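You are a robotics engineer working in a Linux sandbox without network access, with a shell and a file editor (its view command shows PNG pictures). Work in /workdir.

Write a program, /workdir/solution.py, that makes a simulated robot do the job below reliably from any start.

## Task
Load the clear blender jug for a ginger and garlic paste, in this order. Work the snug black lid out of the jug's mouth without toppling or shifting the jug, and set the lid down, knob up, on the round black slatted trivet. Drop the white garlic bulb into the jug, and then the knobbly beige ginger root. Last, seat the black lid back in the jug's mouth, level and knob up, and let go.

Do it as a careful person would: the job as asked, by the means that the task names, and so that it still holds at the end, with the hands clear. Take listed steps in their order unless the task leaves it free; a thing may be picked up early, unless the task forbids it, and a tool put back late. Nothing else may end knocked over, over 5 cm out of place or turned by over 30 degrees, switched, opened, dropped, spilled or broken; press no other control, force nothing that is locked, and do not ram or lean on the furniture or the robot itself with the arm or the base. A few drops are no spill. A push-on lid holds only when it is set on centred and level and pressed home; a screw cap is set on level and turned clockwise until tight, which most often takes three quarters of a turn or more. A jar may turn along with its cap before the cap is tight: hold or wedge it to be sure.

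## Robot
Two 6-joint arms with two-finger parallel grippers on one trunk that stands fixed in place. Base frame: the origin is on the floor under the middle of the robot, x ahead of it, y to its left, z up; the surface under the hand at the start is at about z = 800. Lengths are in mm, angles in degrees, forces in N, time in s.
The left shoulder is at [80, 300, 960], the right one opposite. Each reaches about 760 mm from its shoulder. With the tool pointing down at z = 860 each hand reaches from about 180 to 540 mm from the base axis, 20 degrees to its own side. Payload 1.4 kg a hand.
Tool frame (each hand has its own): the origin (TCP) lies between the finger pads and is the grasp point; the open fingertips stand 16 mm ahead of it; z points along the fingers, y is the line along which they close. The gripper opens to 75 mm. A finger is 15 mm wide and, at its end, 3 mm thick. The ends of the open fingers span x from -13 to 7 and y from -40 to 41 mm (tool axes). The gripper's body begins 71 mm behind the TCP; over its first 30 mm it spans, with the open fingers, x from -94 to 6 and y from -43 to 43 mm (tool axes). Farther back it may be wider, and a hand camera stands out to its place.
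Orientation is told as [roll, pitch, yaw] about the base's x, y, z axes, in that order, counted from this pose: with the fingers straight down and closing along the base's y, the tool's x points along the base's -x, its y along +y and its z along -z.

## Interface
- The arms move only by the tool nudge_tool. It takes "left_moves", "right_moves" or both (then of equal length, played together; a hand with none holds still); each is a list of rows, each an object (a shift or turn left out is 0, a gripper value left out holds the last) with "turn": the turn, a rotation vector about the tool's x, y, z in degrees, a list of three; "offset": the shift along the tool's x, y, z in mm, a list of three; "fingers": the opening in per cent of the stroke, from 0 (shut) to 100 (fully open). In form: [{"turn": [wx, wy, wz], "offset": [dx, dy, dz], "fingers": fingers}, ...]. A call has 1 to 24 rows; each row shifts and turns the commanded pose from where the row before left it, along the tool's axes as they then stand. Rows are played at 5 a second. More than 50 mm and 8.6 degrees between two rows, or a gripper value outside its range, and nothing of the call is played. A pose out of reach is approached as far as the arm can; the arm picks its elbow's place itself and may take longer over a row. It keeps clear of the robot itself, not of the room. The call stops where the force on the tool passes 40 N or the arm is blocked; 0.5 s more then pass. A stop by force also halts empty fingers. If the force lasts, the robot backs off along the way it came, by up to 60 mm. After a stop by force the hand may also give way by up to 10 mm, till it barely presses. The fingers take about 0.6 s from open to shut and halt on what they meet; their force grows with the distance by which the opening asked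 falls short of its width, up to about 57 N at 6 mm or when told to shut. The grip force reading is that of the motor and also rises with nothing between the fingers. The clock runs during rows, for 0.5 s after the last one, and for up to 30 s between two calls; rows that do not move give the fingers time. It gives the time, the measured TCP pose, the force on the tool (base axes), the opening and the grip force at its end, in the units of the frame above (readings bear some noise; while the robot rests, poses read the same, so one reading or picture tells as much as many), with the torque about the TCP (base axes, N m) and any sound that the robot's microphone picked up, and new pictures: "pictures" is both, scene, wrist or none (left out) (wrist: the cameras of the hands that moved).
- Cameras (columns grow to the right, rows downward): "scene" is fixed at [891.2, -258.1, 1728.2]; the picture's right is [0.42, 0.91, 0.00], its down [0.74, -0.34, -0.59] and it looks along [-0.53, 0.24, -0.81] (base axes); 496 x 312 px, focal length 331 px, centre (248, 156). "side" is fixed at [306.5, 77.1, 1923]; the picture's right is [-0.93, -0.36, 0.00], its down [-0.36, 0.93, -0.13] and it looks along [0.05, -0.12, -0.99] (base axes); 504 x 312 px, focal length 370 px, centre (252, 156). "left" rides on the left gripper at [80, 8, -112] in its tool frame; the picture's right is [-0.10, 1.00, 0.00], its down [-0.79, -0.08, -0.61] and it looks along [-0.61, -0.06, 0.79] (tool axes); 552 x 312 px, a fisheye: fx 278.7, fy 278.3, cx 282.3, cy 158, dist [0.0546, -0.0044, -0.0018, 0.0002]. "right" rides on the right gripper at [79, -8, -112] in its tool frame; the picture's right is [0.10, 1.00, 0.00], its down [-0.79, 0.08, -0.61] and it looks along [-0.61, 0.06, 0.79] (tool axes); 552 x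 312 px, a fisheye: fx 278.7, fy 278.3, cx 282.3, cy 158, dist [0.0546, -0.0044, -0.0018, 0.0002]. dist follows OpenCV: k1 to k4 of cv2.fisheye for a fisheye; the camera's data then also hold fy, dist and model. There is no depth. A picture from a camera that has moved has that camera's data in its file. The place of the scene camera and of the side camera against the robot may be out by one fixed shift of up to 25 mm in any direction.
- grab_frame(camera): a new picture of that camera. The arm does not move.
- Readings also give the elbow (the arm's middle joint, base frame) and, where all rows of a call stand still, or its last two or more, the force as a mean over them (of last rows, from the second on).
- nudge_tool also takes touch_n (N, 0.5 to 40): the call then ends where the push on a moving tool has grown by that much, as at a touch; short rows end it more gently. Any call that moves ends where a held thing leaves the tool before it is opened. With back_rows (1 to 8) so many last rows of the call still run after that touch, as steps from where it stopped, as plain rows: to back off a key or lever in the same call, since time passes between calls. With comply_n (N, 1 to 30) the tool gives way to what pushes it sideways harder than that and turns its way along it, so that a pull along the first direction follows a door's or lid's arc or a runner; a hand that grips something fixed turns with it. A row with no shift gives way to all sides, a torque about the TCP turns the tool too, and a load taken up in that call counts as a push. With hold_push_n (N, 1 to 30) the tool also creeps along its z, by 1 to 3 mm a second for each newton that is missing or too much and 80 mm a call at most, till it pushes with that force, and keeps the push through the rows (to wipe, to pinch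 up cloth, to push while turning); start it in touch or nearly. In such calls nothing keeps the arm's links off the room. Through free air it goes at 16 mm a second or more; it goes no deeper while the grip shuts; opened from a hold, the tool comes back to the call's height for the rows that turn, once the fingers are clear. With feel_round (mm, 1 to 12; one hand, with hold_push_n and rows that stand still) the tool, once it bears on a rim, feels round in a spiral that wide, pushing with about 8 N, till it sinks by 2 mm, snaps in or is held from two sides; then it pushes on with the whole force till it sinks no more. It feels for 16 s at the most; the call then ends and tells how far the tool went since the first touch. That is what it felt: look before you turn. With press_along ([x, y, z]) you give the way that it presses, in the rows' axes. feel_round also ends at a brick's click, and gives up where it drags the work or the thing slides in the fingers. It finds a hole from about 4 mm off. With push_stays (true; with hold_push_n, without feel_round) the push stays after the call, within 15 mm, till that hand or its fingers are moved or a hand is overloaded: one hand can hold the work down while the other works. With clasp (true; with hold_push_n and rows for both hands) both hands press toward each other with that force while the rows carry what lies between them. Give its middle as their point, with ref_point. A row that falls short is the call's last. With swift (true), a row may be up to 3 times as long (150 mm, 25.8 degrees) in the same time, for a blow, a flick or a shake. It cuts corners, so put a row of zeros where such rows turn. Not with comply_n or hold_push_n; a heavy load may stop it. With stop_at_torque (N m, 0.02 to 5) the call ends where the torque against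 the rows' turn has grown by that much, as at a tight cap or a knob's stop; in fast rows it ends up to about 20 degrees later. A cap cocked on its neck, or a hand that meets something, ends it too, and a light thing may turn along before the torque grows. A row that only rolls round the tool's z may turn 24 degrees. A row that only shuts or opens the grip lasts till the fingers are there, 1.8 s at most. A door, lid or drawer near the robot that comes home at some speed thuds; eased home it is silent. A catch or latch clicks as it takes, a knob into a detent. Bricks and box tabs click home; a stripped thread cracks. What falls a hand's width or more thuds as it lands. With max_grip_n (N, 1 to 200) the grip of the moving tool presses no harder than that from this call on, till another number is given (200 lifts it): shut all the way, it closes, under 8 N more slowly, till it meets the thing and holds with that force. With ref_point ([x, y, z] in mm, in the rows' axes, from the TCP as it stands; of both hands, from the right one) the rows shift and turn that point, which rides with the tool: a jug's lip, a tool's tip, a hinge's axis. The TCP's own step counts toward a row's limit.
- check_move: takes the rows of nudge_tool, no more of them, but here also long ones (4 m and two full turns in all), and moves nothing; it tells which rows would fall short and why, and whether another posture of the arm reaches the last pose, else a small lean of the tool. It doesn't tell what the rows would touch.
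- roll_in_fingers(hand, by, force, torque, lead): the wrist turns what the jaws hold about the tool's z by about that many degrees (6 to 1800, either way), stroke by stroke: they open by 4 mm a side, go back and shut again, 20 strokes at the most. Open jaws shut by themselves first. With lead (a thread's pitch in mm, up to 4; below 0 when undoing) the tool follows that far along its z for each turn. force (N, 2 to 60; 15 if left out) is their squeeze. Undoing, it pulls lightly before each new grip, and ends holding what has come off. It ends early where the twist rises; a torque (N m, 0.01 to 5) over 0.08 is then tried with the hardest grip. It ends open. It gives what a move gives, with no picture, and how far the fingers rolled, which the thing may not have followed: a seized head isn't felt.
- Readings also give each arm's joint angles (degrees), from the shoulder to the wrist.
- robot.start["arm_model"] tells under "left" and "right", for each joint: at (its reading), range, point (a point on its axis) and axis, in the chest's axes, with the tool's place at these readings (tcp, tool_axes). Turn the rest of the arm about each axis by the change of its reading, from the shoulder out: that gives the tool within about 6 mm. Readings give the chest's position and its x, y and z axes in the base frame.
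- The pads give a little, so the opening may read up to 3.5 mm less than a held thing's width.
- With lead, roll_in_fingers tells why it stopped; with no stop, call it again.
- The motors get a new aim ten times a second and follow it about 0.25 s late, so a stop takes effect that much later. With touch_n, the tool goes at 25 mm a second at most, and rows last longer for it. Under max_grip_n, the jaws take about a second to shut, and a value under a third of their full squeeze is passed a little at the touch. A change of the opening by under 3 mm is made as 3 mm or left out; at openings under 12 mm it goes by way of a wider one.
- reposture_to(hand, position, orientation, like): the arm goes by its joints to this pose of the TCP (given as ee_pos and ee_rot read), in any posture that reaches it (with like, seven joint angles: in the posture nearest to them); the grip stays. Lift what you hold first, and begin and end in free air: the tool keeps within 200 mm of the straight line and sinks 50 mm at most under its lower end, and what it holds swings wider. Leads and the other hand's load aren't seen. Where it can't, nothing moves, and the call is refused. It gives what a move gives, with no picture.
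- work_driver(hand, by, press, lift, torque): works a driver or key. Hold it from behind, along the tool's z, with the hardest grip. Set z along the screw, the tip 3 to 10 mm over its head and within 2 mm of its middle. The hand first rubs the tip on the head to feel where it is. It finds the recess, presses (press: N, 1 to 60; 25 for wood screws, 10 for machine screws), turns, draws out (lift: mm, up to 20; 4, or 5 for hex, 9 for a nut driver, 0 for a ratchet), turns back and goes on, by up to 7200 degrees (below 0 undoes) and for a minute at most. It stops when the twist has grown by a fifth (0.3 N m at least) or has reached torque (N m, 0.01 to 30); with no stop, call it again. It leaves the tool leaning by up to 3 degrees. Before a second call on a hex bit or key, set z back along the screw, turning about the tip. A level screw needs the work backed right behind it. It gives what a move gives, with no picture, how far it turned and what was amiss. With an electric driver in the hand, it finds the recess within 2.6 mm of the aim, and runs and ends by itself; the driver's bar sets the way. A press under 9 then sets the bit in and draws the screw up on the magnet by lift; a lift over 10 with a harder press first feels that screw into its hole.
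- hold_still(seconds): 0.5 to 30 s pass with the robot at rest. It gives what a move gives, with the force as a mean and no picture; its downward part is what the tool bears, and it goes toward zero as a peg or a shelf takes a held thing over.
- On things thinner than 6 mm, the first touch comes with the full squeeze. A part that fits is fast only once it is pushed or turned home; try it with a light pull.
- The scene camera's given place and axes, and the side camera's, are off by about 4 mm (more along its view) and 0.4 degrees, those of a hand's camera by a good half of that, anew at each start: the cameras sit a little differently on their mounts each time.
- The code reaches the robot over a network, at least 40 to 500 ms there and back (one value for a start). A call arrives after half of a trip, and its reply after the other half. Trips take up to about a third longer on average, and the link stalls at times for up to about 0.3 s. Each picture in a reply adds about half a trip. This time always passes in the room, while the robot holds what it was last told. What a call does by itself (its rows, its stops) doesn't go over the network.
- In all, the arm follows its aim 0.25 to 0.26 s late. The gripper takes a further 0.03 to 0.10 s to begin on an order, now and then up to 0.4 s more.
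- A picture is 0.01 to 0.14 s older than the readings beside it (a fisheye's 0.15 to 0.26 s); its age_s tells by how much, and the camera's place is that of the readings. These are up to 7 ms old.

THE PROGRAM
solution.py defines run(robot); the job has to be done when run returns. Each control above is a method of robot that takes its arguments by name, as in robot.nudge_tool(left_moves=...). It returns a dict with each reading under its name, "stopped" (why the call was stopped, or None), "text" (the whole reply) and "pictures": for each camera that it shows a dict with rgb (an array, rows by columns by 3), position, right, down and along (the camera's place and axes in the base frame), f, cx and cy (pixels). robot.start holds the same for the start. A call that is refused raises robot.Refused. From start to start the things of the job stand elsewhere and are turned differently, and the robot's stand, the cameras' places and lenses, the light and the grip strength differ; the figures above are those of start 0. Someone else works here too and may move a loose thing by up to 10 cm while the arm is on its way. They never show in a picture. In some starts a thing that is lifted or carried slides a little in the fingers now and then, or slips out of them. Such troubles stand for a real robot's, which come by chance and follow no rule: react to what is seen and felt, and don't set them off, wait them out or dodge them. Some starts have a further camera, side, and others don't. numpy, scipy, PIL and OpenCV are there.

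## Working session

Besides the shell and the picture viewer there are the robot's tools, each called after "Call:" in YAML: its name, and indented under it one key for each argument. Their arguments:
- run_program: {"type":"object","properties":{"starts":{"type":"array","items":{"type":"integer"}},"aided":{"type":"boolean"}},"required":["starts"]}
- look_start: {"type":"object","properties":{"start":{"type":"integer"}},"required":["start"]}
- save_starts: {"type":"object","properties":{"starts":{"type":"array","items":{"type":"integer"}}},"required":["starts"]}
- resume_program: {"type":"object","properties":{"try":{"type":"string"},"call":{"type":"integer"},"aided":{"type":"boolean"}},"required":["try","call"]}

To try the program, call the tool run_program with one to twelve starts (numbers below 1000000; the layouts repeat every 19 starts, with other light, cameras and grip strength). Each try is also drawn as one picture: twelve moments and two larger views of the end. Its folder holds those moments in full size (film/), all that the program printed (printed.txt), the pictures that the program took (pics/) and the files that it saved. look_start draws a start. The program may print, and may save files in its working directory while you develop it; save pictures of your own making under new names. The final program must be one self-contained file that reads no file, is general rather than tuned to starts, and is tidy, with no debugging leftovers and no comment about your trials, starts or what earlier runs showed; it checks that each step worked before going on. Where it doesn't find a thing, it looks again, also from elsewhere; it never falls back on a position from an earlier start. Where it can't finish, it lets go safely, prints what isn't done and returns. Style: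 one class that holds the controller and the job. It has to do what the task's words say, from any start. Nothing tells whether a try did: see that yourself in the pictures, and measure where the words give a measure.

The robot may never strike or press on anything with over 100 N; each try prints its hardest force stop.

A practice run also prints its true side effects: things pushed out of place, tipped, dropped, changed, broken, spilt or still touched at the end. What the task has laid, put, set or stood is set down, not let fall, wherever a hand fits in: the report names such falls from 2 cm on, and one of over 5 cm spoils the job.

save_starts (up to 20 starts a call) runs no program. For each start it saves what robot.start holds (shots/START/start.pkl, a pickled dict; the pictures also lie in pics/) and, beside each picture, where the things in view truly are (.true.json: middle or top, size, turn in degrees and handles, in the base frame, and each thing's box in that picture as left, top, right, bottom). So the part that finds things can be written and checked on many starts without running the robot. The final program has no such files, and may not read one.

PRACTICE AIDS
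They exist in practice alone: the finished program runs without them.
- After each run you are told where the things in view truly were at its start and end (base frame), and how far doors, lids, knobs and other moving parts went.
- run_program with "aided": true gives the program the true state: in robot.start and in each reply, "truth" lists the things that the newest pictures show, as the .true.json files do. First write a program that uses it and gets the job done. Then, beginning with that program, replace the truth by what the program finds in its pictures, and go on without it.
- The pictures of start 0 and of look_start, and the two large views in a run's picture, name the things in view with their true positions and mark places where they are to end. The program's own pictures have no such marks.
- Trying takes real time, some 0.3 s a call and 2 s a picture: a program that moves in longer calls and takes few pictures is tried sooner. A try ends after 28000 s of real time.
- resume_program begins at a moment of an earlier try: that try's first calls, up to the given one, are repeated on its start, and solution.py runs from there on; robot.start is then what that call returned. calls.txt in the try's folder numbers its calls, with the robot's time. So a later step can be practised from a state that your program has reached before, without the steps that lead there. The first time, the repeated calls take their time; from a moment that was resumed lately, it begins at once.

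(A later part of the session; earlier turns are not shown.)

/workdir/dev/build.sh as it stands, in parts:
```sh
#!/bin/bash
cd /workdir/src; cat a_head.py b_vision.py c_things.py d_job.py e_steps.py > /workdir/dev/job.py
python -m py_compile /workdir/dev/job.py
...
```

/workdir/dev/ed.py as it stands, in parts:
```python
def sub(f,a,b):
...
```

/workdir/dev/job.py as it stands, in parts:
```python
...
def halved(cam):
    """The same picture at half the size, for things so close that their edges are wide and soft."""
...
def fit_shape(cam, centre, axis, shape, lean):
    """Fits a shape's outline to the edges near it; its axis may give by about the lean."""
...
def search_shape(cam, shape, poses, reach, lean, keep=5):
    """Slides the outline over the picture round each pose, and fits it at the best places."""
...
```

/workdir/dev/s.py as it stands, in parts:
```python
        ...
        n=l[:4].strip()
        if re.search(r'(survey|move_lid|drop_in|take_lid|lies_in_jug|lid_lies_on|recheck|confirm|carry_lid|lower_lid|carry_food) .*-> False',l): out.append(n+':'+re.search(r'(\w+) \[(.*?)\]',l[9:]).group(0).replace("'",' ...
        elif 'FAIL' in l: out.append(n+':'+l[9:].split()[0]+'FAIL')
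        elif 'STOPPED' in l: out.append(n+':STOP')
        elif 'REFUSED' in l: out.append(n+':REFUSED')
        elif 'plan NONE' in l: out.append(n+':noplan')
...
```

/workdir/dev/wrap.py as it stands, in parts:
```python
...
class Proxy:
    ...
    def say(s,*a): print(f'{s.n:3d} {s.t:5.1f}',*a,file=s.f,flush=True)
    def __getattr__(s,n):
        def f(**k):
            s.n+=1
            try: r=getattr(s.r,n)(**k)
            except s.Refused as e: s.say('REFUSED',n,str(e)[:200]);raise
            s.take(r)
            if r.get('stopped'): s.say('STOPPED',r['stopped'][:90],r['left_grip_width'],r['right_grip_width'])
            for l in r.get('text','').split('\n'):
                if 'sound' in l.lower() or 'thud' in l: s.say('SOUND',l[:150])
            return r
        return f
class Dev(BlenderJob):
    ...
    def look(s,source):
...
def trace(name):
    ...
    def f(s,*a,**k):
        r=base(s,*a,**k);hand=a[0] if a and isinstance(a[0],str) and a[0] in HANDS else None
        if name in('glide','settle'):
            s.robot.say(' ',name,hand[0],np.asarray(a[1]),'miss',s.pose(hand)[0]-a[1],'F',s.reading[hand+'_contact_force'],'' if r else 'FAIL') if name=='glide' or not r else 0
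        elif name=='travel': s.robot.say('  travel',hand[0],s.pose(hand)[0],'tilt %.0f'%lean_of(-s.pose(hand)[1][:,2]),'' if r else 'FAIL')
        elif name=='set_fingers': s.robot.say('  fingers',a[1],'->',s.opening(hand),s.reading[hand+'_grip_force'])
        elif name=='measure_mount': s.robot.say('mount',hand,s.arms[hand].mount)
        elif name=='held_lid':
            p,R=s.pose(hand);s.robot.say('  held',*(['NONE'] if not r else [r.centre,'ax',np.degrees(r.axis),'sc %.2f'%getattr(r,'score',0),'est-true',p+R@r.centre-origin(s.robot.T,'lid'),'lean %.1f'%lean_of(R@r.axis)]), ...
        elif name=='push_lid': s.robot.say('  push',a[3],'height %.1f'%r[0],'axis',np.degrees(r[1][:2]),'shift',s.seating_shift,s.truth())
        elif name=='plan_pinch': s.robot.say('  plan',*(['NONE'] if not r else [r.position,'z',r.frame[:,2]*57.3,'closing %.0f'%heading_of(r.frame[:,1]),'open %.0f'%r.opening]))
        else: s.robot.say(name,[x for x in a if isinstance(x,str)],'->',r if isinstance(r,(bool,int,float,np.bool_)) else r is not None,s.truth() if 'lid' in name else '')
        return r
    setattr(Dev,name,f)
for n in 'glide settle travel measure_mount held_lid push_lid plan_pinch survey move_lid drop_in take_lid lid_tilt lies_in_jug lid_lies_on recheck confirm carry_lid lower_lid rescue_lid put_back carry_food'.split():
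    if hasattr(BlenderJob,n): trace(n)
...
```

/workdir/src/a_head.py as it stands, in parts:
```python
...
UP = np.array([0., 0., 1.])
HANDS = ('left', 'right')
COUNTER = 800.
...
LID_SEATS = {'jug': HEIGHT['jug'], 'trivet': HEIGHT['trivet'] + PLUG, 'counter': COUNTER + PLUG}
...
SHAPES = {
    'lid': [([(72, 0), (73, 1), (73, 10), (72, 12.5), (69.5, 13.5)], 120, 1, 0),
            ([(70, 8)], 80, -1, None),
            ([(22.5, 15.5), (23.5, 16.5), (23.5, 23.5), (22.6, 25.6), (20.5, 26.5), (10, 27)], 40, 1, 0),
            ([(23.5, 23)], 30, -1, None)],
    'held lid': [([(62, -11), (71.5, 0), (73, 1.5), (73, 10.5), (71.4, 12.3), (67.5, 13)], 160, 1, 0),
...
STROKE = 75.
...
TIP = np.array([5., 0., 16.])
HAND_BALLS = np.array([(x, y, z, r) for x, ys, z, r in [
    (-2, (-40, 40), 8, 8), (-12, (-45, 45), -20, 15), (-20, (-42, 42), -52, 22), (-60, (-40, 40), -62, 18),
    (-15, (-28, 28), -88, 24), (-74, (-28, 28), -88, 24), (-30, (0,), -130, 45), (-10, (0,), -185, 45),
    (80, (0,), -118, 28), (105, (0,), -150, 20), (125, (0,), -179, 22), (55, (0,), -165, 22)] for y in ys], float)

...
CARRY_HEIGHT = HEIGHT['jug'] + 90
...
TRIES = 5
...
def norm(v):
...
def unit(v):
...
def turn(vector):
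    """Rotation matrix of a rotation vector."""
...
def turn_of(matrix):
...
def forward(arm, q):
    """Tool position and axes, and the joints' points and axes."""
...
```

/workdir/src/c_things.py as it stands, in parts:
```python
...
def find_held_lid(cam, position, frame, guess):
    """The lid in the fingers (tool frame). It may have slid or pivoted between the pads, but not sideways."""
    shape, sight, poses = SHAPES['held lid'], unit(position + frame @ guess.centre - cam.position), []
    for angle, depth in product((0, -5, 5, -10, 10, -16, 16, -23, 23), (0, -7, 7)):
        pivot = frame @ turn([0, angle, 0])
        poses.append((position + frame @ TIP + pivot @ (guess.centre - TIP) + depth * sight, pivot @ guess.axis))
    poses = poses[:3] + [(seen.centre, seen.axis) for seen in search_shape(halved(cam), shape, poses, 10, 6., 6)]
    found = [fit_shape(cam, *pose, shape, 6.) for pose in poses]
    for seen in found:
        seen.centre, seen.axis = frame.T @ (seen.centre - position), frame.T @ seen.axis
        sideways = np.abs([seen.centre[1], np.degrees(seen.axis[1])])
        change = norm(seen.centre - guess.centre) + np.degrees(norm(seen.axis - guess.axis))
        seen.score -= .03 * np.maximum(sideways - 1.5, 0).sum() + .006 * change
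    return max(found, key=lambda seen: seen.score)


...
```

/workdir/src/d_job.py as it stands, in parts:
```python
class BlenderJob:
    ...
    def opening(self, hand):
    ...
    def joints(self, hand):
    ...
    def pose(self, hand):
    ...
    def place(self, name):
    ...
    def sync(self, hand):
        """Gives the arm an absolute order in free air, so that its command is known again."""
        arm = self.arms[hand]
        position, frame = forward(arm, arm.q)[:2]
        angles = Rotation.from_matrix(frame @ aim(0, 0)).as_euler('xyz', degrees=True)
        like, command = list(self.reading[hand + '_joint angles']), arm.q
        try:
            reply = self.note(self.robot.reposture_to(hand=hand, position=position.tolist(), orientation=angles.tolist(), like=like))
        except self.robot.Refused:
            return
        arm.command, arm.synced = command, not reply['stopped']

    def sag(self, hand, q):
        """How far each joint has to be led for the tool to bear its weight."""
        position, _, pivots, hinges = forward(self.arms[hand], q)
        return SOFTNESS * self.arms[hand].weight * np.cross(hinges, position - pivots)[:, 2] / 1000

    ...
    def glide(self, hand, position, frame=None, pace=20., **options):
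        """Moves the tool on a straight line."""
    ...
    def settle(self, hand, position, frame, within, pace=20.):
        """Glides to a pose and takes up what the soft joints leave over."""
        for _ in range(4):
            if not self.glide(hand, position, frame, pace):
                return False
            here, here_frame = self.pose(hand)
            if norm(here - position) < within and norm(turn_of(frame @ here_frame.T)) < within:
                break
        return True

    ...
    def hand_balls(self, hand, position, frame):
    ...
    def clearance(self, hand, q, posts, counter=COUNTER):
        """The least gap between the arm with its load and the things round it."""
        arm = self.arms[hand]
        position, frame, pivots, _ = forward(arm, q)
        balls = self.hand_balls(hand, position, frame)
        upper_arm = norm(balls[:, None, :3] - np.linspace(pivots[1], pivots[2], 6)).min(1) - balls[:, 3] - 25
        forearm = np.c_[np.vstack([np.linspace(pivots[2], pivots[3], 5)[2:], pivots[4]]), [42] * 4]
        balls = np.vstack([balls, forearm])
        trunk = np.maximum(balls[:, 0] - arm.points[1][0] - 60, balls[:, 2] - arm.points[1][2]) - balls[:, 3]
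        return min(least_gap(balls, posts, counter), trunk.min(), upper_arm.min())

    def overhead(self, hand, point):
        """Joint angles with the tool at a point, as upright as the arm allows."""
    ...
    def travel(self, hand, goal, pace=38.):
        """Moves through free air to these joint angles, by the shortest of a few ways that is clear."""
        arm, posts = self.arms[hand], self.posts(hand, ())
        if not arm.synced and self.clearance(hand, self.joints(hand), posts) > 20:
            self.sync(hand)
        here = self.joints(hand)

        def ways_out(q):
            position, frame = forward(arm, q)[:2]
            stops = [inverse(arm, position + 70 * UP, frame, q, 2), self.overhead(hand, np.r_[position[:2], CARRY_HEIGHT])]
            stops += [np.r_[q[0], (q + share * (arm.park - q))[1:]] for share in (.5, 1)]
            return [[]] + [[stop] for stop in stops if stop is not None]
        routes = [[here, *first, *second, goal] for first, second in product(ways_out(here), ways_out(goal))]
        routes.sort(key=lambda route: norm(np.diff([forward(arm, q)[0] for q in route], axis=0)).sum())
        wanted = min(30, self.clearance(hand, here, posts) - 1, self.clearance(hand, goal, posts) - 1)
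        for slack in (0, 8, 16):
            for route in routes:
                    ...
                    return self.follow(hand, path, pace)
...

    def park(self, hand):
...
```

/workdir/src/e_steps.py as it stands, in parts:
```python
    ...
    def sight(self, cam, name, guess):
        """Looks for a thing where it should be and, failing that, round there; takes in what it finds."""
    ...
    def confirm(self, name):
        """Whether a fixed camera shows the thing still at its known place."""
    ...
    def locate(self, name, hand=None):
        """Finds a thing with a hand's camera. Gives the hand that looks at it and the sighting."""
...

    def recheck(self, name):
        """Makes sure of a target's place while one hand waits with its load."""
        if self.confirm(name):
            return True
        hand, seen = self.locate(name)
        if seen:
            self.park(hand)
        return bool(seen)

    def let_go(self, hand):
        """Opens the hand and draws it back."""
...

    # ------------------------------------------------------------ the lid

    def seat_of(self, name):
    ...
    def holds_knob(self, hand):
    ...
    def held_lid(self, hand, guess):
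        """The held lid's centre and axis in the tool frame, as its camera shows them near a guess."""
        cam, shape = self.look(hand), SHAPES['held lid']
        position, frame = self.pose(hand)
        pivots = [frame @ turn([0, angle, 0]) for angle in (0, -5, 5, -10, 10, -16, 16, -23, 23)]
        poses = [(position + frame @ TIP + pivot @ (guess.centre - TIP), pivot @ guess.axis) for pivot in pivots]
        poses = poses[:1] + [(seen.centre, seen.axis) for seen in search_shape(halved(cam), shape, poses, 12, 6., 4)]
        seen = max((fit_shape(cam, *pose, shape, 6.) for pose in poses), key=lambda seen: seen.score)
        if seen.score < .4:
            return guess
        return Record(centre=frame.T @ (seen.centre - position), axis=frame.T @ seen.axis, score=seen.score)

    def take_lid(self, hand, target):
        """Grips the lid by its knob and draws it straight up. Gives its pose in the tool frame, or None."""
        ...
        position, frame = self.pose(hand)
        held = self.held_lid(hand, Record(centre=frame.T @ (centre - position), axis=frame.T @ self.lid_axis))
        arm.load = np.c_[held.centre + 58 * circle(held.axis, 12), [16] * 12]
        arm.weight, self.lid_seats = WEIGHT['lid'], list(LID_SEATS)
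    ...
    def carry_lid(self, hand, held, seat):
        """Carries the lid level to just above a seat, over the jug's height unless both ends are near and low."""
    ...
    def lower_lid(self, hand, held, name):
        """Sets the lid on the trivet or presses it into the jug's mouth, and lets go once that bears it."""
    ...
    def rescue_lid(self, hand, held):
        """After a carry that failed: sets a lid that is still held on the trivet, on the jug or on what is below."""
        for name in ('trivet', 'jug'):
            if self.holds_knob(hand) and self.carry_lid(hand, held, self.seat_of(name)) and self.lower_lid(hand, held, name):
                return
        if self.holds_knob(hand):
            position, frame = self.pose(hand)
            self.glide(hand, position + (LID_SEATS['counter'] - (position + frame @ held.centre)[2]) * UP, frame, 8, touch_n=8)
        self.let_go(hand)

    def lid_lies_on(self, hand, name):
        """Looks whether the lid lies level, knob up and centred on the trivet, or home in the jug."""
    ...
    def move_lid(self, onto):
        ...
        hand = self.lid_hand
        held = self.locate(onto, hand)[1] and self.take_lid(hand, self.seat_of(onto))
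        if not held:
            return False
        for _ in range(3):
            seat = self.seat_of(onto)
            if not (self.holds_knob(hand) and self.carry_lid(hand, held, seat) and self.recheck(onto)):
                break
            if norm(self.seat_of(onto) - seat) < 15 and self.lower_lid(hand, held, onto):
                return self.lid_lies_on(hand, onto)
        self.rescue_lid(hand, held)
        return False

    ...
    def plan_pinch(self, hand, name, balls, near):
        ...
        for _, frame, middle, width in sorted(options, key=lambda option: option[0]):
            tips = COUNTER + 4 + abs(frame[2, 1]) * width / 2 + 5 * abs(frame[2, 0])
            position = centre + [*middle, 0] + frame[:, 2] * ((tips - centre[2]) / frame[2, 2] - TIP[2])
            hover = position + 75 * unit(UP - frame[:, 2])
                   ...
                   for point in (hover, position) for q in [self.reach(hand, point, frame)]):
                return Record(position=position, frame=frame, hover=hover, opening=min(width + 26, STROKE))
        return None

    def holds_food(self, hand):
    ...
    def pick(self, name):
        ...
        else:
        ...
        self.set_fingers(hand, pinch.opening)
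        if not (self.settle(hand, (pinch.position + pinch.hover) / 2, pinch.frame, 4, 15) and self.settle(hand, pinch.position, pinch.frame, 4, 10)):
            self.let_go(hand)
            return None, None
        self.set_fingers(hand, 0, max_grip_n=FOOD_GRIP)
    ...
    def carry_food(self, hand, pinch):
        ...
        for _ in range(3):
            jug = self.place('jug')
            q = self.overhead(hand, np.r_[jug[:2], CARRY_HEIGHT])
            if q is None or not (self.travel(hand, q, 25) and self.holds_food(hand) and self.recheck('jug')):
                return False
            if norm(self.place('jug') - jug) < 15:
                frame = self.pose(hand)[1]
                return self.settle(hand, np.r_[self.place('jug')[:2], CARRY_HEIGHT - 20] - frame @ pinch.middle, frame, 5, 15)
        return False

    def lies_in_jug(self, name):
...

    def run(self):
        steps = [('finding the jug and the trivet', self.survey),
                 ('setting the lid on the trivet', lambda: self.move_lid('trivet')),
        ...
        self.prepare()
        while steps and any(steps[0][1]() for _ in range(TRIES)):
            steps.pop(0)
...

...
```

```bash
cd /workdir/dev; cat > /tmp/e2.py <<'E'
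from ed import sub
sub('c_things.py','.006 * change','.005 * change')
sub('a_head.py','''    (-2, (-40, 40), 8, 8), (-12, (-45, 45), -20, 15), (-20, (-42, 42), -52, 22), (-60, (-40, 40), -62, 18),
    (-15, (-28, 28), -88, 24), (-74, (-28, 28), -88, 24), (-30, (0,), -130, 45), (-10, (0,), -185, 45),
    (80, (0,), -118, 28), (105, (0,), -150, 20), (125, (0,), -179, 22), (55, (0,), -165, 22)] for y in ys], float)''',
'''    (-2, (-40, 40), 8, 8), (-12, (-45, 45), -20, 15), (-16, (-44, 44), -54, 22), (-50, (-44, 44), -56, 20),
    (-80, (-46, 46), -64, 16), (-15, (-28, 28), -88, 24), (-74, (-28, 28), -88, 24), (-44, (0,), -128, 40),
    (-44, (0,), -180, 40), (25, (0,), -140, 22), (80, (0,), -118, 28), (105, (0,), -150, 20), (125, (0,), -179, 22),
    (55, (0,), -150, 22)] for y in ys], float)''')
sub('d_job.py','''        position, frame, pivots, _ = forward(arm, q)
        balls = self.hand_balls(hand, position, frame)
        upper_arm = norm(balls[:, None, :3] - np.linspace(pivots[1], pivots[2], 6)).min(1) - balls[:, 3] - 25
        forearm = np.c_[np.vstack([np.linspace(pivots[2], pivots[3], 5)[2:], pivots[4]]), [42] * 4]
''','''        position, frame, pivots, hinges = forward(arm, q)
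        balls = self.hand_balls(hand, position, frame)
        upper_arm = norm(balls[:, None, :3] - np.linspace(pivots[1], pivots[2], 6)).min(1) - balls[:, 3] - 25
        wrist_motor = pivots[4] + 28 * hinges[4] * np.sign(hinges[4] @ (pivots[4] - pivots[5]))
        forearm = np.c_[np.vstack([np.linspace(pivots[2], pivots[3], 5)[2:], wrist_motor]), [42] * 4]
''')
sub('d_job.py','''    def sag(self, hand, q):''','''    def on_track(self, hand):
        """Whether the tool is about where it was sent. If not, it is blocked or its command was changed."""
        arm = self.arms[hand]
        (p, R), (p2, R2) = forward(arm, arm.q)[:2], forward(arm, arm.command - self.sag(hand, arm.q))[:2]
        return norm(p2 - p) < 24 and norm(turn_of(R.T @ R2)) < 3.5

    def sag(self, hand, q):''')
sub('d_job.py','''        """Gives the arm an absolute order in free air, so that its command is known again."""''',
'''        """Orders the arm to the pose that it is in, so that it presses on nothing and its command is known."""''')
sub('d_job.py','''            if not self.glide(hand, position, frame, pace):
                return False
            here, here_frame''','''            if not self.glide(hand, position, frame, pace):
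                return False
            if not self.on_track(hand):
                self.sync(hand)
                return False
            here, here_frame''')
sub('d_job.py','''        if not arm.synced and self.clearance(hand, self.joints(hand), posts) > 20:''','''        if not (arm.synced and self.on_track(hand)) and self.clearance(hand, self.joints(hand), posts) > 20:''')
# held lid
sub('e_steps.py','''        cam, shape = self.look(hand), SHAPES['held lid']
        position, frame = self.pose(hand)
        pivots = [frame @ turn([0, angle, 0]) for angle in (0, -5, 5, -10, 10, -16, 16, -23, 23)]
        poses = [(position + frame @ TIP + pivot @ (guess.centre - TIP), pivot @ guess.axis) for pivot in pivots]
        poses = poses[:1] + [(seen.centre, seen.axis) for seen in search_shape(halved(cam), shape, poses, 12, 6., 4)]
        seen = max((fit_shape(cam, *pose, shape, 6.) for pose in poses), key=lambda seen: seen.score)
        if seen.score < .4:
            return guess
        return Record(centre=frame.T @ (seen.centre - position), axis=frame.T @ seen.axis, score=seen.score)
''','''        seen = find_held_lid(self.look(hand), *self.pose(hand), guess)
        return seen if seen.score > .4 else guess
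''')
sub('e_steps.py','''        held = self.held_lid(hand, Record(centre=frame.T @ (centre - position), axis=frame.T @ self.lid_axis))
''','''        held = Record(centre=frame.T @ (centre - position) * [1, 0, 1], axis=unit(frame.T @ self.lid_axis * [1, 0, 1]))
''')
sub('e_steps.py','''    def recheck(self, name):
        """Makes sure of a target's place while one hand waits with its load."""
        if self.confirm(name):
            return True
        hand, seen = self.locate(name)
        if seen:
            self.park(hand)
        return bool(seen)
''','''    def stays_put(self, name):
        """Looks again at a target while one hand waits over it with its load; tells whether it has not moved.

        The free hand can get a view of the jug. The trivet may be hidden by the lid, so it counts
        as moved only where a fixed camera shows it elsewhere.
        """
        before = self.place(name)
        if name == 'trivet':
            any(self.sight(self.look(source), name, before) for source in self.fixed)
        elif not self.confirm(name):
            hand, seen = self.locate(name)
            if not seen:
                return False
            self.park(hand)
        return norm(self.place(name) - before) < 15
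''')
sub('e_steps.py','''    # ------------------------------------------------------------ the lid
''','''    def set_down(self, hand):
        """Lowers what the hand holds until it touches what is below, and lets go."""
        load = self.arms[hand].load
        if len(load) and self.opening(hand) > 14:
            position, frame = self.pose(hand)
            gap = (position[2] + load[:, :3] @ frame[2] - load[:, 3]).min() - COUNTER
            self.glide(hand, position - (gap + 4) * UP, frame, 8, touch_n=8)
        self.let_go(hand)

    # ------------------------------------------------------------ the lid
''')
sub('e_steps.py','''        for name in ('trivet', 'jug'):
            if self.holds_knob(hand) and self.carry_lid(hand, held, self.seat_of(name)) and self.lower_lid(hand, held, name):
                return
        if self.holds_knob(hand):
            position, frame = self.pose(hand)
            self.glide(hand, position + (LID_SEATS['counter'] - (position + frame @ held.centre)[2]) * UP, frame, 8, touch_n=8)
        self.let_go(hand)
''','''        for name in ('trivet', 'jug'):
            if self.holds_knob(hand) and self.carry_lid(hand, held, self.seat_of(name)) and self.lower_lid(hand, held, name):
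                return
        self.set_down(hand)
''')
sub('e_steps.py','''        held = self.locate(onto, hand)[1] and self.take_lid(hand, self.seat_of(onto))
        if not held:
            return False
        for _ in range(3):
            seat = self.seat_of(onto)
            if not (self.holds_knob(hand) and self.carry_lid(hand, held, seat) and self.recheck(onto)):
                break
            if norm(self.seat_of(onto) - seat) < 15 and self.lower_lid(hand, held, onto):
                return self.lid_lies_on(hand, onto)
''','''        if onto == 'jug' and not self.locate('jug', hand)[1]:
            return False
        held = self.take_lid(hand, self.seat_of(onto))
        if not held:
            self.lid_seats = list(LID_SEATS) if onto == 'jug' else self.lid_seats
            return False
        for _ in range(3):
            if not (self.holds_knob(hand) and self.carry_lid(hand, held, self.seat_of(onto))):
                break
            if self.stays_put(onto) and self.lower_lid(hand, held, onto):
                return self.lid_lies_on(hand, onto)
''')
sub('e_steps.py','''            jug = self.place('jug')
            q = self.overhead(hand, np.r_[jug[:2], CARRY_HEIGHT])
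            if q is None or not (self.travel(hand, q, 25) and self.holds_food(hand) and self.recheck('jug')):
                return False
            if norm(self.place('jug') - jug) < 15:
                frame = self.pose(hand)[1]
                return self.settle(hand, np.r_[self.place('jug')[:2], CARRY_HEIGHT - 20] - frame @ pinch.middle, frame, 5, 15)
        return False
''','''            q = self.overhead(hand, np.r_[self.place('jug')[:2], CARRY_HEIGHT])
            if q is None or not (self.travel(hand, q, 25) and self.holds_food(hand)):
                return False
            frame = self.pose(hand)[1]
            if self.stays_put('jug') and self.settle(hand, np.r_[self.place('jug')[:2], CARRY_HEIGHT - 20] - frame @ pinch.middle, frame, 5, 15):
                return True
        return False
''')
sub('e_steps.py','''            tips = COUNTER + 4 + abs(frame[2, 1]) * width / 2 + 5 * abs(frame[2, 0])
''','''            opening = min(width + 26 - 30 * abs(frame[2, 1]), STROKE)
            tips = COUNTER + 4 + abs(frame[2, 1]) * (opening / 2 - 4) + 5 * abs(frame[2, 0])
''')
sub('e_steps.py','''hover=hover, opening=min(width + 26, STROKE))''','''hover=hover, opening=opening)''')
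sub('e_steps.py','''self.settle(hand, pinch.position, pinch.frame, 4, 10)):
            self.let_go(hand)''','''self.settle(hand, pinch.position, pinch.frame, 4, 10)):
            self.missed.append((name, pinch.frame[:, 1]))
            self.let_go(hand)''')
sub('e_steps.py','''    def run(self):
''','''    def attempt(self, step):
        """Tries a step a few times. After a refused call, whatever is held is set down first."""
        for _ in range(TRIES):
            try:
                if step():
                    return True
            except self.robot.Refused:
                for hand in HANDS:
                    self.sync(hand)
                    if len(self.arms[hand].load):
                        self.set_down(hand)
        return False

    def run(self):
''')
sub('e_steps.py','''        while steps and any(steps[0][1]() for _ in range(TRIES)):''','''        while steps and self.attempt(steps[0][1]):''')
E
python - < /tmp/e2.py; sed -i 's/ recheck confirm/ stays_put set_down confirm/' wrap.py; sed -i 's/|recheck|/|stays_put|/' s.py
python - <<'E'
s=open('/workdir/dev/wrap.py').read()
s=s.replace("""                if 'sound' in l.lower() or 'thud' in l: s.say('SOUND',l[:150])
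""","""                if 'sound' in l.lower() or 'thud' in l: s.say('SOUND',l[:150])
                elif not l.startswith(('left_','right_','chest','time','truth','left joints','right joints','stopped')) and l.strip(): s.say('TEXT',l[:150])
""")
s=s.replace("        elif name=='measure_mount'","        elif name in('on_track','sync'): s.robot.say('SYNC' if name=='sync' else 'OFFTRACK',hand) if not r else 0\n        elif name=='measure_mount'").replace("'glide settle travel","'on_track sync glide settle travel")
open('/workdir/dev/wrap.py','w').write(s)
s=open('/workdir/dev/s.py').read()
s=s.replace("        elif 'REFUSED'","        elif 'OFFTRACK' in l: out.append(n+':OFFTRACK')\n        elif 'leant' in l: out.append(n+':LEANT')\n        elif 'REFUSED'")
open('/workdir/dev/s.py','w').write(s)
E
./build.sh
```

```text
(no output)
```

Call:
run_program:
  starts: [4,17,0,16,1,6,7,8]
  aided: true

```text
start 4: the program ran to its end; ended at 234 s after 137 calls; force stops 0; side effects: none; picture: runs/017_start4/film.png
truly, at the start (base frame, mm): blender lid middle [559.0, 62.0, 1012.0], turned -115.0 degrees; trivet middle [593.0, 303.0, 809.0], turned -144.0 degrees; garlic bulb middle [422.0, -206.0, 821.0], turned 5.0 degrees; blender jug middle [549.0, 39.0, 903.0], turned -115.0 degrees; ginger root middle [593.0, -254.0, 815.0], turned 31.0 degrees; sponge middle [710.0, -450.0, 816.0]; right burner knob middle [807.0, -244.0, 868.0], turned to 0.0 degrees (shut 0.0, open 180.0)
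truly, at the end (base frame, mm): blender lid middle [561.0, 63.0, 1012.0], turned -114.0 degrees; trivet middle [593.0, 303.0, 809.0], turned -144.0 degrees; garlic bulb middle [573.0, 39.0, 849.0], turned 23.0 degrees; blender jug middle [549.0, 39.0, 903.0], turned -115.0 degrees; ginger root middle [558.0, 88.0, 866.0], turned -12.0 degrees
truly, parts that move: right burner knob turns from 0 (shut) to 180 (open) degrees: 0 at the start, 0 to 0 on the way, 0 at the end; left burner knob turns from 0 (shut) to 180 (open) degrees: 0 at the start, 0 to 0 on the way, 0 at the end
The jug is loaded and closed.

start 17: the program ran to its end; ended at 274 s after 163 calls; force stops 0; side effects: none; picture: runs/017_start17/film.png
truly, at the start (base frame, mm): blender lid middle [502.0, -90.0, 1012.0], turned -80.0 degrees; trivet middle [436.0, 216.0, 809.0], turned -169.0 degrees; garlic bulb middle [381.0, -174.0, 821.0], turned 171.0 degrees; blender jug middle [506.0, -115.0, 903.0], turned -80.0 degrees; ginger root middle [571.0, -380.0, 815.0], turned 113.0 degrees; seed husk middle [504.0, 634.0, 808.0], turned 10.0 degrees; right burner knob middle [757.0, -344.0, 868.0], turned to 0.0 degrees (shut 0.0, open 180.0); sponge middle [660.0, -550.0, 816.0]; husk bowl middle [500.0, 650.0, 818.0], turned -90.0 degrees; seed husk middle [482.0, 656.0, 808.0], turned 80.0 degrees; seed husk middle [512.0, 664.0, 808.0], turned -70.0 degrees; jackfruit seed middle [678.0, 565.0, 811.0], turned -47.0 degrees; jackfruit seed middle [700.0, 573.0, 812.0], turned 0.0 degrees; jackfruit seed bowl middle [710.0, 595.0, 825.0], turned -90.0 degrees; chilli middle [830.0, 350.0, 816.0], turned -20.0 degrees
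truly, at the end (base frame, mm): blender lid middle [502.0, -88.0, 1012.0], turned -83.0 degrees; trivet middle [436.0, 216.0, 809.0], turned -169.0 degrees; garlic bulb middle [479.0, -64.0, 846.0], turned 159.0 degrees; blender jug middle [506.0, -115.0, 903.0], turned -80.0 degrees; ginger root middle [517.0, -114.0, 854.0], turned -167.0 degrees; husk bowl middle [500.0, 650.0, 818.0], turned -90.0 degrees
truly, parts that move: right burner knob turns from 0 (shut) to 180 (open) degrees: 0 at the start, 0 to 0 on the way, 0 at the end; left burner knob turns from 0 (shut) to 180 (open) degrees: 0 at the start, 0 to 0 on the way, 0 at the end; right vessel cupboard door turns from 0 (shut) to 108 (open) degrees: 0 at the start, 0 to 0 on the way, 0 at the end
The jug is loaded and closed.

start 0: the program ran to its end; ended at 242 s after 149 calls; force stops 0; side effects: none; picture: runs/017_start0/film.png
truly, at the start (base frame, mm): blender lid middle [494.0, -55.0, 1012.0], turned 166.0 degrees; trivet middle [441.0, 241.0, 809.0], turned 95.0 degrees; garlic bulb middle [457.0, -279.0, 821.0], turned -48.0 degrees; blender jug middle [470.0, -49.0, 903.0], turned 166.0 degrees; ginger root middle [565.0, -227.0, 815.0], turned -26.0 degrees; seed husk middle [504.0, 634.0, 808.0], turned 10.0 degrees; right burner knob middle [757.0, -344.0, 868.0], turned to 0.0 degrees (shut 0.0, open 180.0); husk bowl middle [500.0, 650.0, 818.0], turned -90.0 degrees; sponge middle [660.0, -550.0, 816.0]; seed husk middle [482.0, 656.0, 808.0], turned 80.0 degrees; seed husk middle [512.0, 664.0, 808.0], turned -70.0 degrees; jackfruit seed middle [678.0, 565.0, 811.0], turned -47.0 degrees; jackfruit seed middle [700.0, 573.0, 812.0], turned 0.0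 degrees; jackfruit seed middle [713.0, 558.0, 810.0], turned -7.0 degrees; jackfruit seed middle [688.0, 595.0, 811.0], turned -76.0 degrees; jackfruit seed middle [671.0, 621.0, 811.0], turned 59.0 degrees
truly, at the end (base frame, mm): blender lid middle [497.0, -55.0, 1012.0], turned 166.0 degrees; trivet middle [441.0, 241.0, 809.0], turned 95.0 degrees; garlic bulb middle [522.0, -60.0, 849.0], turned -40.0 degrees; blender jug middle [470.0, -49.0, 903.0], turned 166.0 degrees; ginger root middle [484.0, -40.0, 848.0], turned 25.0 degrees; husk bowl middle [500.0, 650.0, 818.0], turned -90.0 degrees
truly, parts that move: right burner knob turns from 0 (shut) to 180 (open) degrees: 0 at the start, 0 to 0 on the way, 0 at the end; left burner knob turns from 0 (shut) to 180 (open) degrees: 0 at the start, 0 to 0 on the way, 0 at the end
The jug is loaded and closed.

start 16: the program ran to its end; ended at 271 s after 158 calls; force stops 0; side effects: none; picture: runs/017_start16/film.png
truly, at the start (base frame, mm): blender lid middle [630.0, 50.0, 1012.0], turned -90.0 degrees; trivet middle [539.0, 282.0, 809.0], turned -108.0 degrees; garlic bulb middle [433.0, -234.0, 821.0], turned 99.0 degrees; blender jug middle [630.0, 25.0, 903.0], turned -90.0 degrees; ginger root middle [529.0, -234.0, 815.0], turned 168.0 degrees; sponge middle [710.0, -450.0, 816.0]; right burner knob middle [807.0, -244.0, 868.0], turned to 0.0 degrees (shut 0.0, open 180.0)
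truly, at the end (base frame, mm): blender lid middle [633.0, 49.0, 1012.0], turned -96.0 degrees; trivet middle [539.0, 282.0, 809.0], turned -108.0 degrees; garlic bulb middle [649.0, 70.0, 849.0], turned 107.0 degrees; blender jug middle [630.0, 25.0, 903.0], turned -90.0 degrees; ginger root middle [639.0, 35.0, 858.0], turned -160.0 degrees
truly, parts that move: right burner knob turns from 0 (shut) to 180 (open) degrees: 0 at the start, 0 to 0 on the way, 0 at the end; left burner knob turns from 0 (shut) to 180 (open) degrees: 0 at the start, 0 to 0 on the way, 0 at the end
The jug is loaded and closed.

start 1: the program ran to its end; ended at 275 s after 140 calls; force stops 0; side effects: none; picture: runs/017_start1/film.png
truly, at the start (base frame, mm): blender lid middle [506.0, 60.0, 1012.0], turned -147.0 degrees; trivet middle [549.0, 295.0, 809.0], turned 4.0 degrees; garlic bulb middle [469.0, -153.0, 821.0], turned 99.0 degrees; blender jug middle [485.0, 46.0, 903.0], turned -147.0 degrees; ginger root middle [584.0, -237.0, 815.0], turned -138.0 degrees; sponge middle [660.0, -450.0, 816.0]; right burner knob middle [757.0, -244.0, 868.0], turned to 0.0 degrees (shut 0.0, open 180.0); left burner knob middle [757.0, 100.0, 868.0], turned to 0.0 degrees (shut 0.0, open 180.0)
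truly, at the end (base frame, mm): blender lid middle [507.0, 59.0, 1012.0], turned -147.0 degrees; trivet middle [549.0, 295.0, 809.0], turned 4.0 degrees; garlic bulb middle [526.0, 82.0, 849.0], turned 109.0 degrees; blender jug middle [485.0, 46.0, 903.0], turned -147.0 degrees; ginger root middle [488.0, 69.0, 853.0], turned -104.0 degrees
truly, parts that move: right burner knob turns from 0 (shut) to 180 (open) degrees: 0 at the start, 0 to 0 on the way, 0 at the end; left burner knob turns from 0 (shut) to 180 (open) degrees: 0 at the start, 0 to 0 on the way, 0 at the end
The jug is loaded and closed.

start 6: the program ran to its end; ended at 260 s after 139 calls; force stops 0; side effects: none; picture: runs/017_start6/film.png
truly, at the start (base frame, mm): blender lid middle [428.0, 113.0, 1012.0], turned -120.0 degrees; trivet middle [516.0, 348.0, 809.0], turned 1.0 degrees; garlic bulb middle [415.0, -93.0, 821.0], turned 134.0 degrees; blender jug middle [415.0, 91.0, 903.0], turned -120.0 degrees; ginger root middle [390.0, -210.0, 815.0], turned -112.0 degrees; sponge middle [610.0, -450.0, 816.0]; right burner knob middle [707.0, -244.0, 868.0], turned to 0.0 degrees (shut 0.0, open 180.0); left burner knob middle [707.0, 100.0, 868.0], turned to 0.0 degrees (shut 0.0, open 180.0); chilli middle [780.0, 450.0, 816.0], turned -20.0 degrees; jackfruit seed middle [628.0, 665.0, 811.0], turned -47.0 degrees; wooden spatula middle [774.0, 89.0, 995.0], turned 39.0 degrees; potato middle [761.0, -553.0, 825.0], turned -55.0 degrees; chilli middle [795.0, 485.0, 816.0], turned -14.0 degrees; green plastic basin middle [785.0, -525.0, 856.0], turned -90.0 degrees
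truly, at the end (base frame, mm): blender lid middle [429.0, 112.0, 1012.0], turned -121.0 degrees; trivet middle [516.0, 348.0, 809.0], turned 1.0 degrees; garlic bulb middle [445.0, 134.0, 849.0], turned 130.0 degrees; blender jug middle [416.0, 91.0, 903.0], turned -120.0 degrees; ginger root middle [409.0, 115.0, 853.0], turned -84.0 degrees; sponge middle [610.0, -450.0, 816.0]
truly, parts that move: right burner knob turns from 0 (shut) to 180 (open) degrees: 0 at the start, 0 to 0 on the way, 0 at the end; left burner knob turns from 0 (shut) to 180 (open) degrees: 0 at the start, 0 to 0 on the way, 0 at the end; right vessel cupboard door turns from 0 (shut) to 108 (open) degrees: 0 at the start, 0 to 0 on the way, 0 at the end
The jug is loaded and closed.

start 7: the program ran to its end; ended at 257 s after 141 calls; force stops 0; side effects: none; picture: runs/017_start7/film.png
truly, at the start (base frame, mm): blender lid middle [580.0, -50.0, 1012.0], turned -90.0 degrees; trivet middle [437.0, 141.0, 809.0], turned -6.0 degrees; garlic bulb middle [459.0, -89.0, 821.0], turned -121.0 degrees; blender jug middle [580.0, -75.0, 903.0], turned -90.0 degrees; ginger root middle [536.0, -290.0, 815.0], turned 91.0 degrees; seed husk middle [504.0, 634.0, 808.0], turned 10.0 degrees; right burner knob middle [757.0, -344.0, 868.0], turned to 0.0 degrees (shut 0.0, open 180.0); sponge middle [660.0, -550.0, 816.0]; husk bowl middle [500.0, 650.0, 818.0], turned -90.0 degrees; seed husk middle [482.0, 656.0, 808.0], turned 80.0 degrees; seed husk middle [512.0, 664.0, 808.0], turned -70.0 degrees; jackfruit seed middle [700.0, 573.0, 812.0], turned 0.0 degrees; jackfruit seed bowl middle [710.0, 595.0, 825.0], turned -90.0 degrees; chilli middle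 [830.0, 350.0, 816.0], turned -20.0 degrees
truly, at the end (base frame, mm): blender lid middle [581.0, -49.0, 1012.0], turned -89.0 degrees; trivet middle [437.0, 141.0, 809.0], turned -6.0 degrees; garlic bulb middle [593.0, -26.0, 849.0], turned -129.0 degrees; blender jug middle [580.0, -75.0, 903.0], turned -90.0 degrees; ginger root middle [577.0, -54.0, 853.0], turned 80.0 degrees; husk bowl middle [500.0, 650.0, 818.0], turned -90.0 degrees
truly, parts that move: right burner knob turns from 0 (shut) to 180 (open) degrees: 0 at the start, 0 to 0 on the way, 0 at the end; left burner knob turns from 0 (shut) to 180 (open) degrees: 0 at the start, 0 to 0 on the way, 0 at the end; right vessel cupboard door turns from 0 (shut) to 108 (open) degrees: 0 at the start, 0 to 0 on the way, 0 at the end
The jug is loaded and closed.

start 8: the program ran to its end; ended at 272 s after 155 calls; force stops 0; side effects: none; picture: runs/017_start8/film.png
truly, at the start (base frame, mm): blender lid middle [449.0, 89.0, 1012.0], turned 149.0 degrees; trivet middle [455.0, 377.0, 809.0], turned 159.0 degrees; garlic bulb middle [465.0, -68.0, 821.0], turned -48.0 degrees; blender jug middle [428.0, 102.0, 903.0], turned 149.0 degrees; ginger root middle [530.0, -225.0, 815.0], turned -90.0 degrees; sponge middle [610.0, -450.0, 816.0]; right burner knob middle [707.0, -244.0, 868.0], turned to 0.0 degrees (shut 0.0, open 180.0); left burner knob middle [707.0, 100.0, 868.0], turned to 0.0 degrees (shut 0.0, open 180.0); chilli middle [780.0, 450.0, 816.0], turned -20.0 degrees; potato middle [761.0, -553.0, 825.0], turned -55.0 degrees; wooden spatula middle [774.0, 89.0, 995.0], turned 39.0 degrees; chilli middle [795.0, 485.0, 816.0], turned -14.0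 degrees
truly, at the end (base frame, mm): blender lid middle [449.0, 91.0, 1012.0], turned 149.0 degrees; trivet middle [455.0, 377.0, 809.0], turned 159.0 degrees; garlic bulb middle [465.0, 60.0, 850.0], turned 32.0 degrees; blender jug middle [428.0, 102.0, 903.0], turned 149.0 degrees; ginger root middle [446.0, 118.0, 856.0], turned 25.0 degrees; sponge middle [610.0, -450.0, 816.0]
truly, parts that move: right burner knob turns from 0 (shut) to 180 (open) degrees: 0 at the start, 0 to 0 on the way, 0 at the end; left burner knob turns from 0 (shut) to 180 (open) degrees: 0 at the start, 0 to 0 on the way, 0 at the end
The jug is loaded and closed.
```

```bash
cd /workdir; python dev/s.py 017; grep -h TEXT runs/017*/log.txt | cut -c10- | sed 's/[0-9.]\+/N/g' | sort | uniq -c | sort -rn | head; grep -h -E "push " runs/017*/log.txt | cut -c1-150 | sed 's/  */ /g'; grep -h deficit runs/017*/log.txt | sed 's/.*deficit//' | awk '$1>0.05' | sort | uniq -c
```

```text
017_start0 149 242.3 END cpu 12 e | +l +t t50 50.7 +l +g 44.0 +g 0.0 +g 24.8 t50 50.7 +l | 79:thud 95:put_back 95:drop_in[ginger] 110:thud |  True lid:[ 497 -55 1004.6]/0 jug:[ 494.3 -55 1005.5]/0
017_start1 140 274.7 END cpu 12 e | +l +t t40 51.2 +l +g 42.4 +g 28.9 t40 50.7 +l | 78:thud 99:thud |  True lid:[ 507 59 1004.6]/0 jug:[ 506 59.6 1005.5]/0
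017_start16 158 270.8 END cpu 15 e | +l +t t58 50.8 +l +g 42.5 +g 28.8 +g 28.8 t58 50.8 +l | 80:thud 98:STOP 98:travelFAIL 98:carry_food[right] 100:put_back 100:drop_in[ginger] 118:thud |  True lid:[ 633 49 1004.6]/0 jug:[ 630 50 1005.5]/0
017_start17 163 273.4 END cpu 14 e | +l +t t52 50.5 +l +g 44.6 +g 28.7 t52 50.5 +l t52 +l 50.2 +l | 78:thud 100:thud 121:STOP 121:thud 121:glideFAIL 121:carry_lid[left] 123:rescue_lid 123:move_lid[jug] |  True lid:[ 502 -88 1004.6]/0 jug:[ 501.7 -90.4 1005.5]/0
017_start4 137 233.9 END cpu 12 e | +l +t t46 51.2 +l +g 44.2 +g 29.1 t46 51.0 +l | 79:thud 100:thud |  True lid:[ 561 63 1004.6]/0 jug:[ 559.6 61.7 1005.5]/0
017_start6 139 259.6 END cpu 10 e | +l +t t40 50.8 +l +g 43.2 +g 29.7 t40 51.2 +l | 75:thud 95:thud |  True lid:[ 429 112 1004.6]/0 jug:[ 428.5 112.7 1005.5]/0
017_start7 141 256.6 END cpu 12 e | +l +t t60 50.7 +l +g 42.8 +g 55.6 t60 50.5 +l | 81:thud 103:thud |  True lid:[ 581 -49 1004.6]/0 jug:[ 580 -50 1005.5]/0
017_start8 155 272.0 END cpu 12 e | +l +t t40 51.0 +l +g 43.2 +g 0.0 +g 29.2 t40 51.0 +l | 49:stays_put[trivet] 81:thud 97:put_back 97:drop_in[ginger] 115:thud |  True lid:[ 449 91 1004.6]/0 jug:[ 449.4 89.1 1005.5]/0
    121  TEXT taken
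 57 86.5 push 1.5 height -1.3 axis [ 0.3 -0.3] shift [0. 0. 0.] lid:[432 244 830.6]/0 jug:[ 494.3 -55 1005.5]/0
141 229.0 push 1.5 height 0.9 axis [-0.6 0.1] shift [0. 0. 0.] lid:[ 496 -55 1005.6]/1 jug:[ 494.3 -55 1005.5]/0
143 231.4 push 5.0 height -0.3 axis [-0.2 -0.2] shift [0. 0. 0.] lid:[ 496 -55 1005.6]/1 jug:[ 494.3 -55 1005.5]/0
 56 105.6 push 1.5 height 0.6 axis [ 0.2 -0.5] shift [0. 0. 0.] lid:[554 296 831.6]/1 jug:[ 506 59.6 1005.5]/0
132 259.2 push 1.5 height 1.0 axis [-0.3 0.3] shift [0. 0. 0.] lid:[ 507 59 1005.6]/1 jug:[ 506 59.6 1005.5]/0
134 262.3 push 5.0 height -0.6 axis [ 0. -0.] shift [0. 0. 0.] lid:[ 507 59 1005.6]/1 jug:[ 506 59.6 1005.5]/0
 57 92.4 push 1.5 height -0.4 axis [ 0.3 -0.3] shift [0. 0. 0.] lid:[540 284 830.6]/1 jug:[ 630 50 1005.5]/0
150 256.8 push 1.5 height -0.0 axis [-0.4 0.2] shift [0. 0. 0.] lid:[ 633 49 1004.6]/0 jug:[ 630 50 1005.5]/0
152 259.4 push 5.0 height -2.0 axis [-0.5 0.3] shift [0. 0. 0.] lid:[ 632 50 1004.6]/0 jug:[ 630 50 1005.5]/0
 56 89.0 push 1.5 height 0.7 axis [-0.4 -0.1] shift [0. 0. 0.] lid:[440 216 830.6]/1 jug:[ 501.7 -90.4 1005.5]/0
155 259.2 push 1.5 height 1.8 axis [-0.7 0.3] shift [0. 0. 0.] lid:[ 502 -88 1005.6]/1 jug:[ 501.7 -90.4 1005.5]/0
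157 261.8 push 5.0 height -1.9 axis [0.8 0.2] shift [0. 0. 0.] lid:[ 502 -88 1005.6]/1 jug:[ 501.7 -90.4 1005.5]/0
 57 91.4 push 1.5 height 0.4 axis [-0.3 -0.1] shift [0. 0. 0.] lid:[598 304 831.6]/1 jug:[ 559.6 61.7 1005.5]/0
129 220.3 push 1.5 height 0.3 axis [-0.1 -0.1] shift [0. 0. 0.] lid:[ 560 62 1005.6]/1 jug:[ 559.6 61.7 1005.5]/0
131 222.9 push 5.0 height -0.5 axis [ 0.4 -0.1] shift [0. 0. 0.] lid:[ 560 62 1005.6]/1 jug:[ 559.6 61.7 1005.5]/0
 53 96.3 push 1.5 height 2.1 axis [-0.3 -0.2] shift [0. 0. 0.] lid:[524 348 831.6]/1 jug:[ 427.5 112.7 1005.5]/0
131 245.2 push 1.5 height -0.2 axis [-0.5 0.2] shift [0. 0. 0.] lid:[ 428 113 1005.6]/0 jug:[ 428.5 112.7 1005.5]/0
133 248.2 push 5.0 height -0.8 axis [-0.1 0.2] shift [0. 0. 0.] lid:[ 428 112 1005.6]/0 jug:[ 428.5 112.7 1005.5]/0
 59 101.9 push 1.5 height 0.4 axis [-0.2 -0.1] shift [0. 0. 0.] lid:[440 143 830.6]/0 jug:[ 580 -50 1005.5]/0
133 241.2 push 1.5 height 1.1 axis [-0.3 0.3] shift [0. 0. 0.] lid:[ 582 -49 1005.6]/1 jug:[ 580 -50 1005.5]/0
135 244.0 push 5.0 height -0.8 axis [ 0. -0.] shift [0. 0. 0.] lid:[ 581 -49 1006.6]/1 jug:[ 580 -50 1005.5]/0
 58 89.5 push 1.5 height 2.7 axis [-0.4 -0.2] shift [0. 0. 0.] lid:[469 379 830.6]/0 jug:[ 449.4 89.1 1005.5]/0
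147 258.8 push 1.5 height 0.3 axis [-0.3 0.2] shift [0. 0. 0.] lid:[ 449 91 1005.6]/1 jug:[ 449.4 89.1 1005.5]/0
149 261.4 push 5.0 height 0.1 axis [ 0.6 -0.4] shift [0. 0. 0.] lid:[ 449 91 1005.6]/1 jug:[ 449.4 89.1 1005.5]/0
      1  0.10 n 10
      1  0.10 n 72
      1  0.11 n 72
      1  0.12 n 43
      1  0.15 n 3
      1  0.19 n 72
      1  0.20 n 9
      1  0.22 n 1
      1  0.24 n 2
      1  0.25 n 3
      1  0.25 n 4
      1  0.26 n 4
      1  0.28 n 4
```

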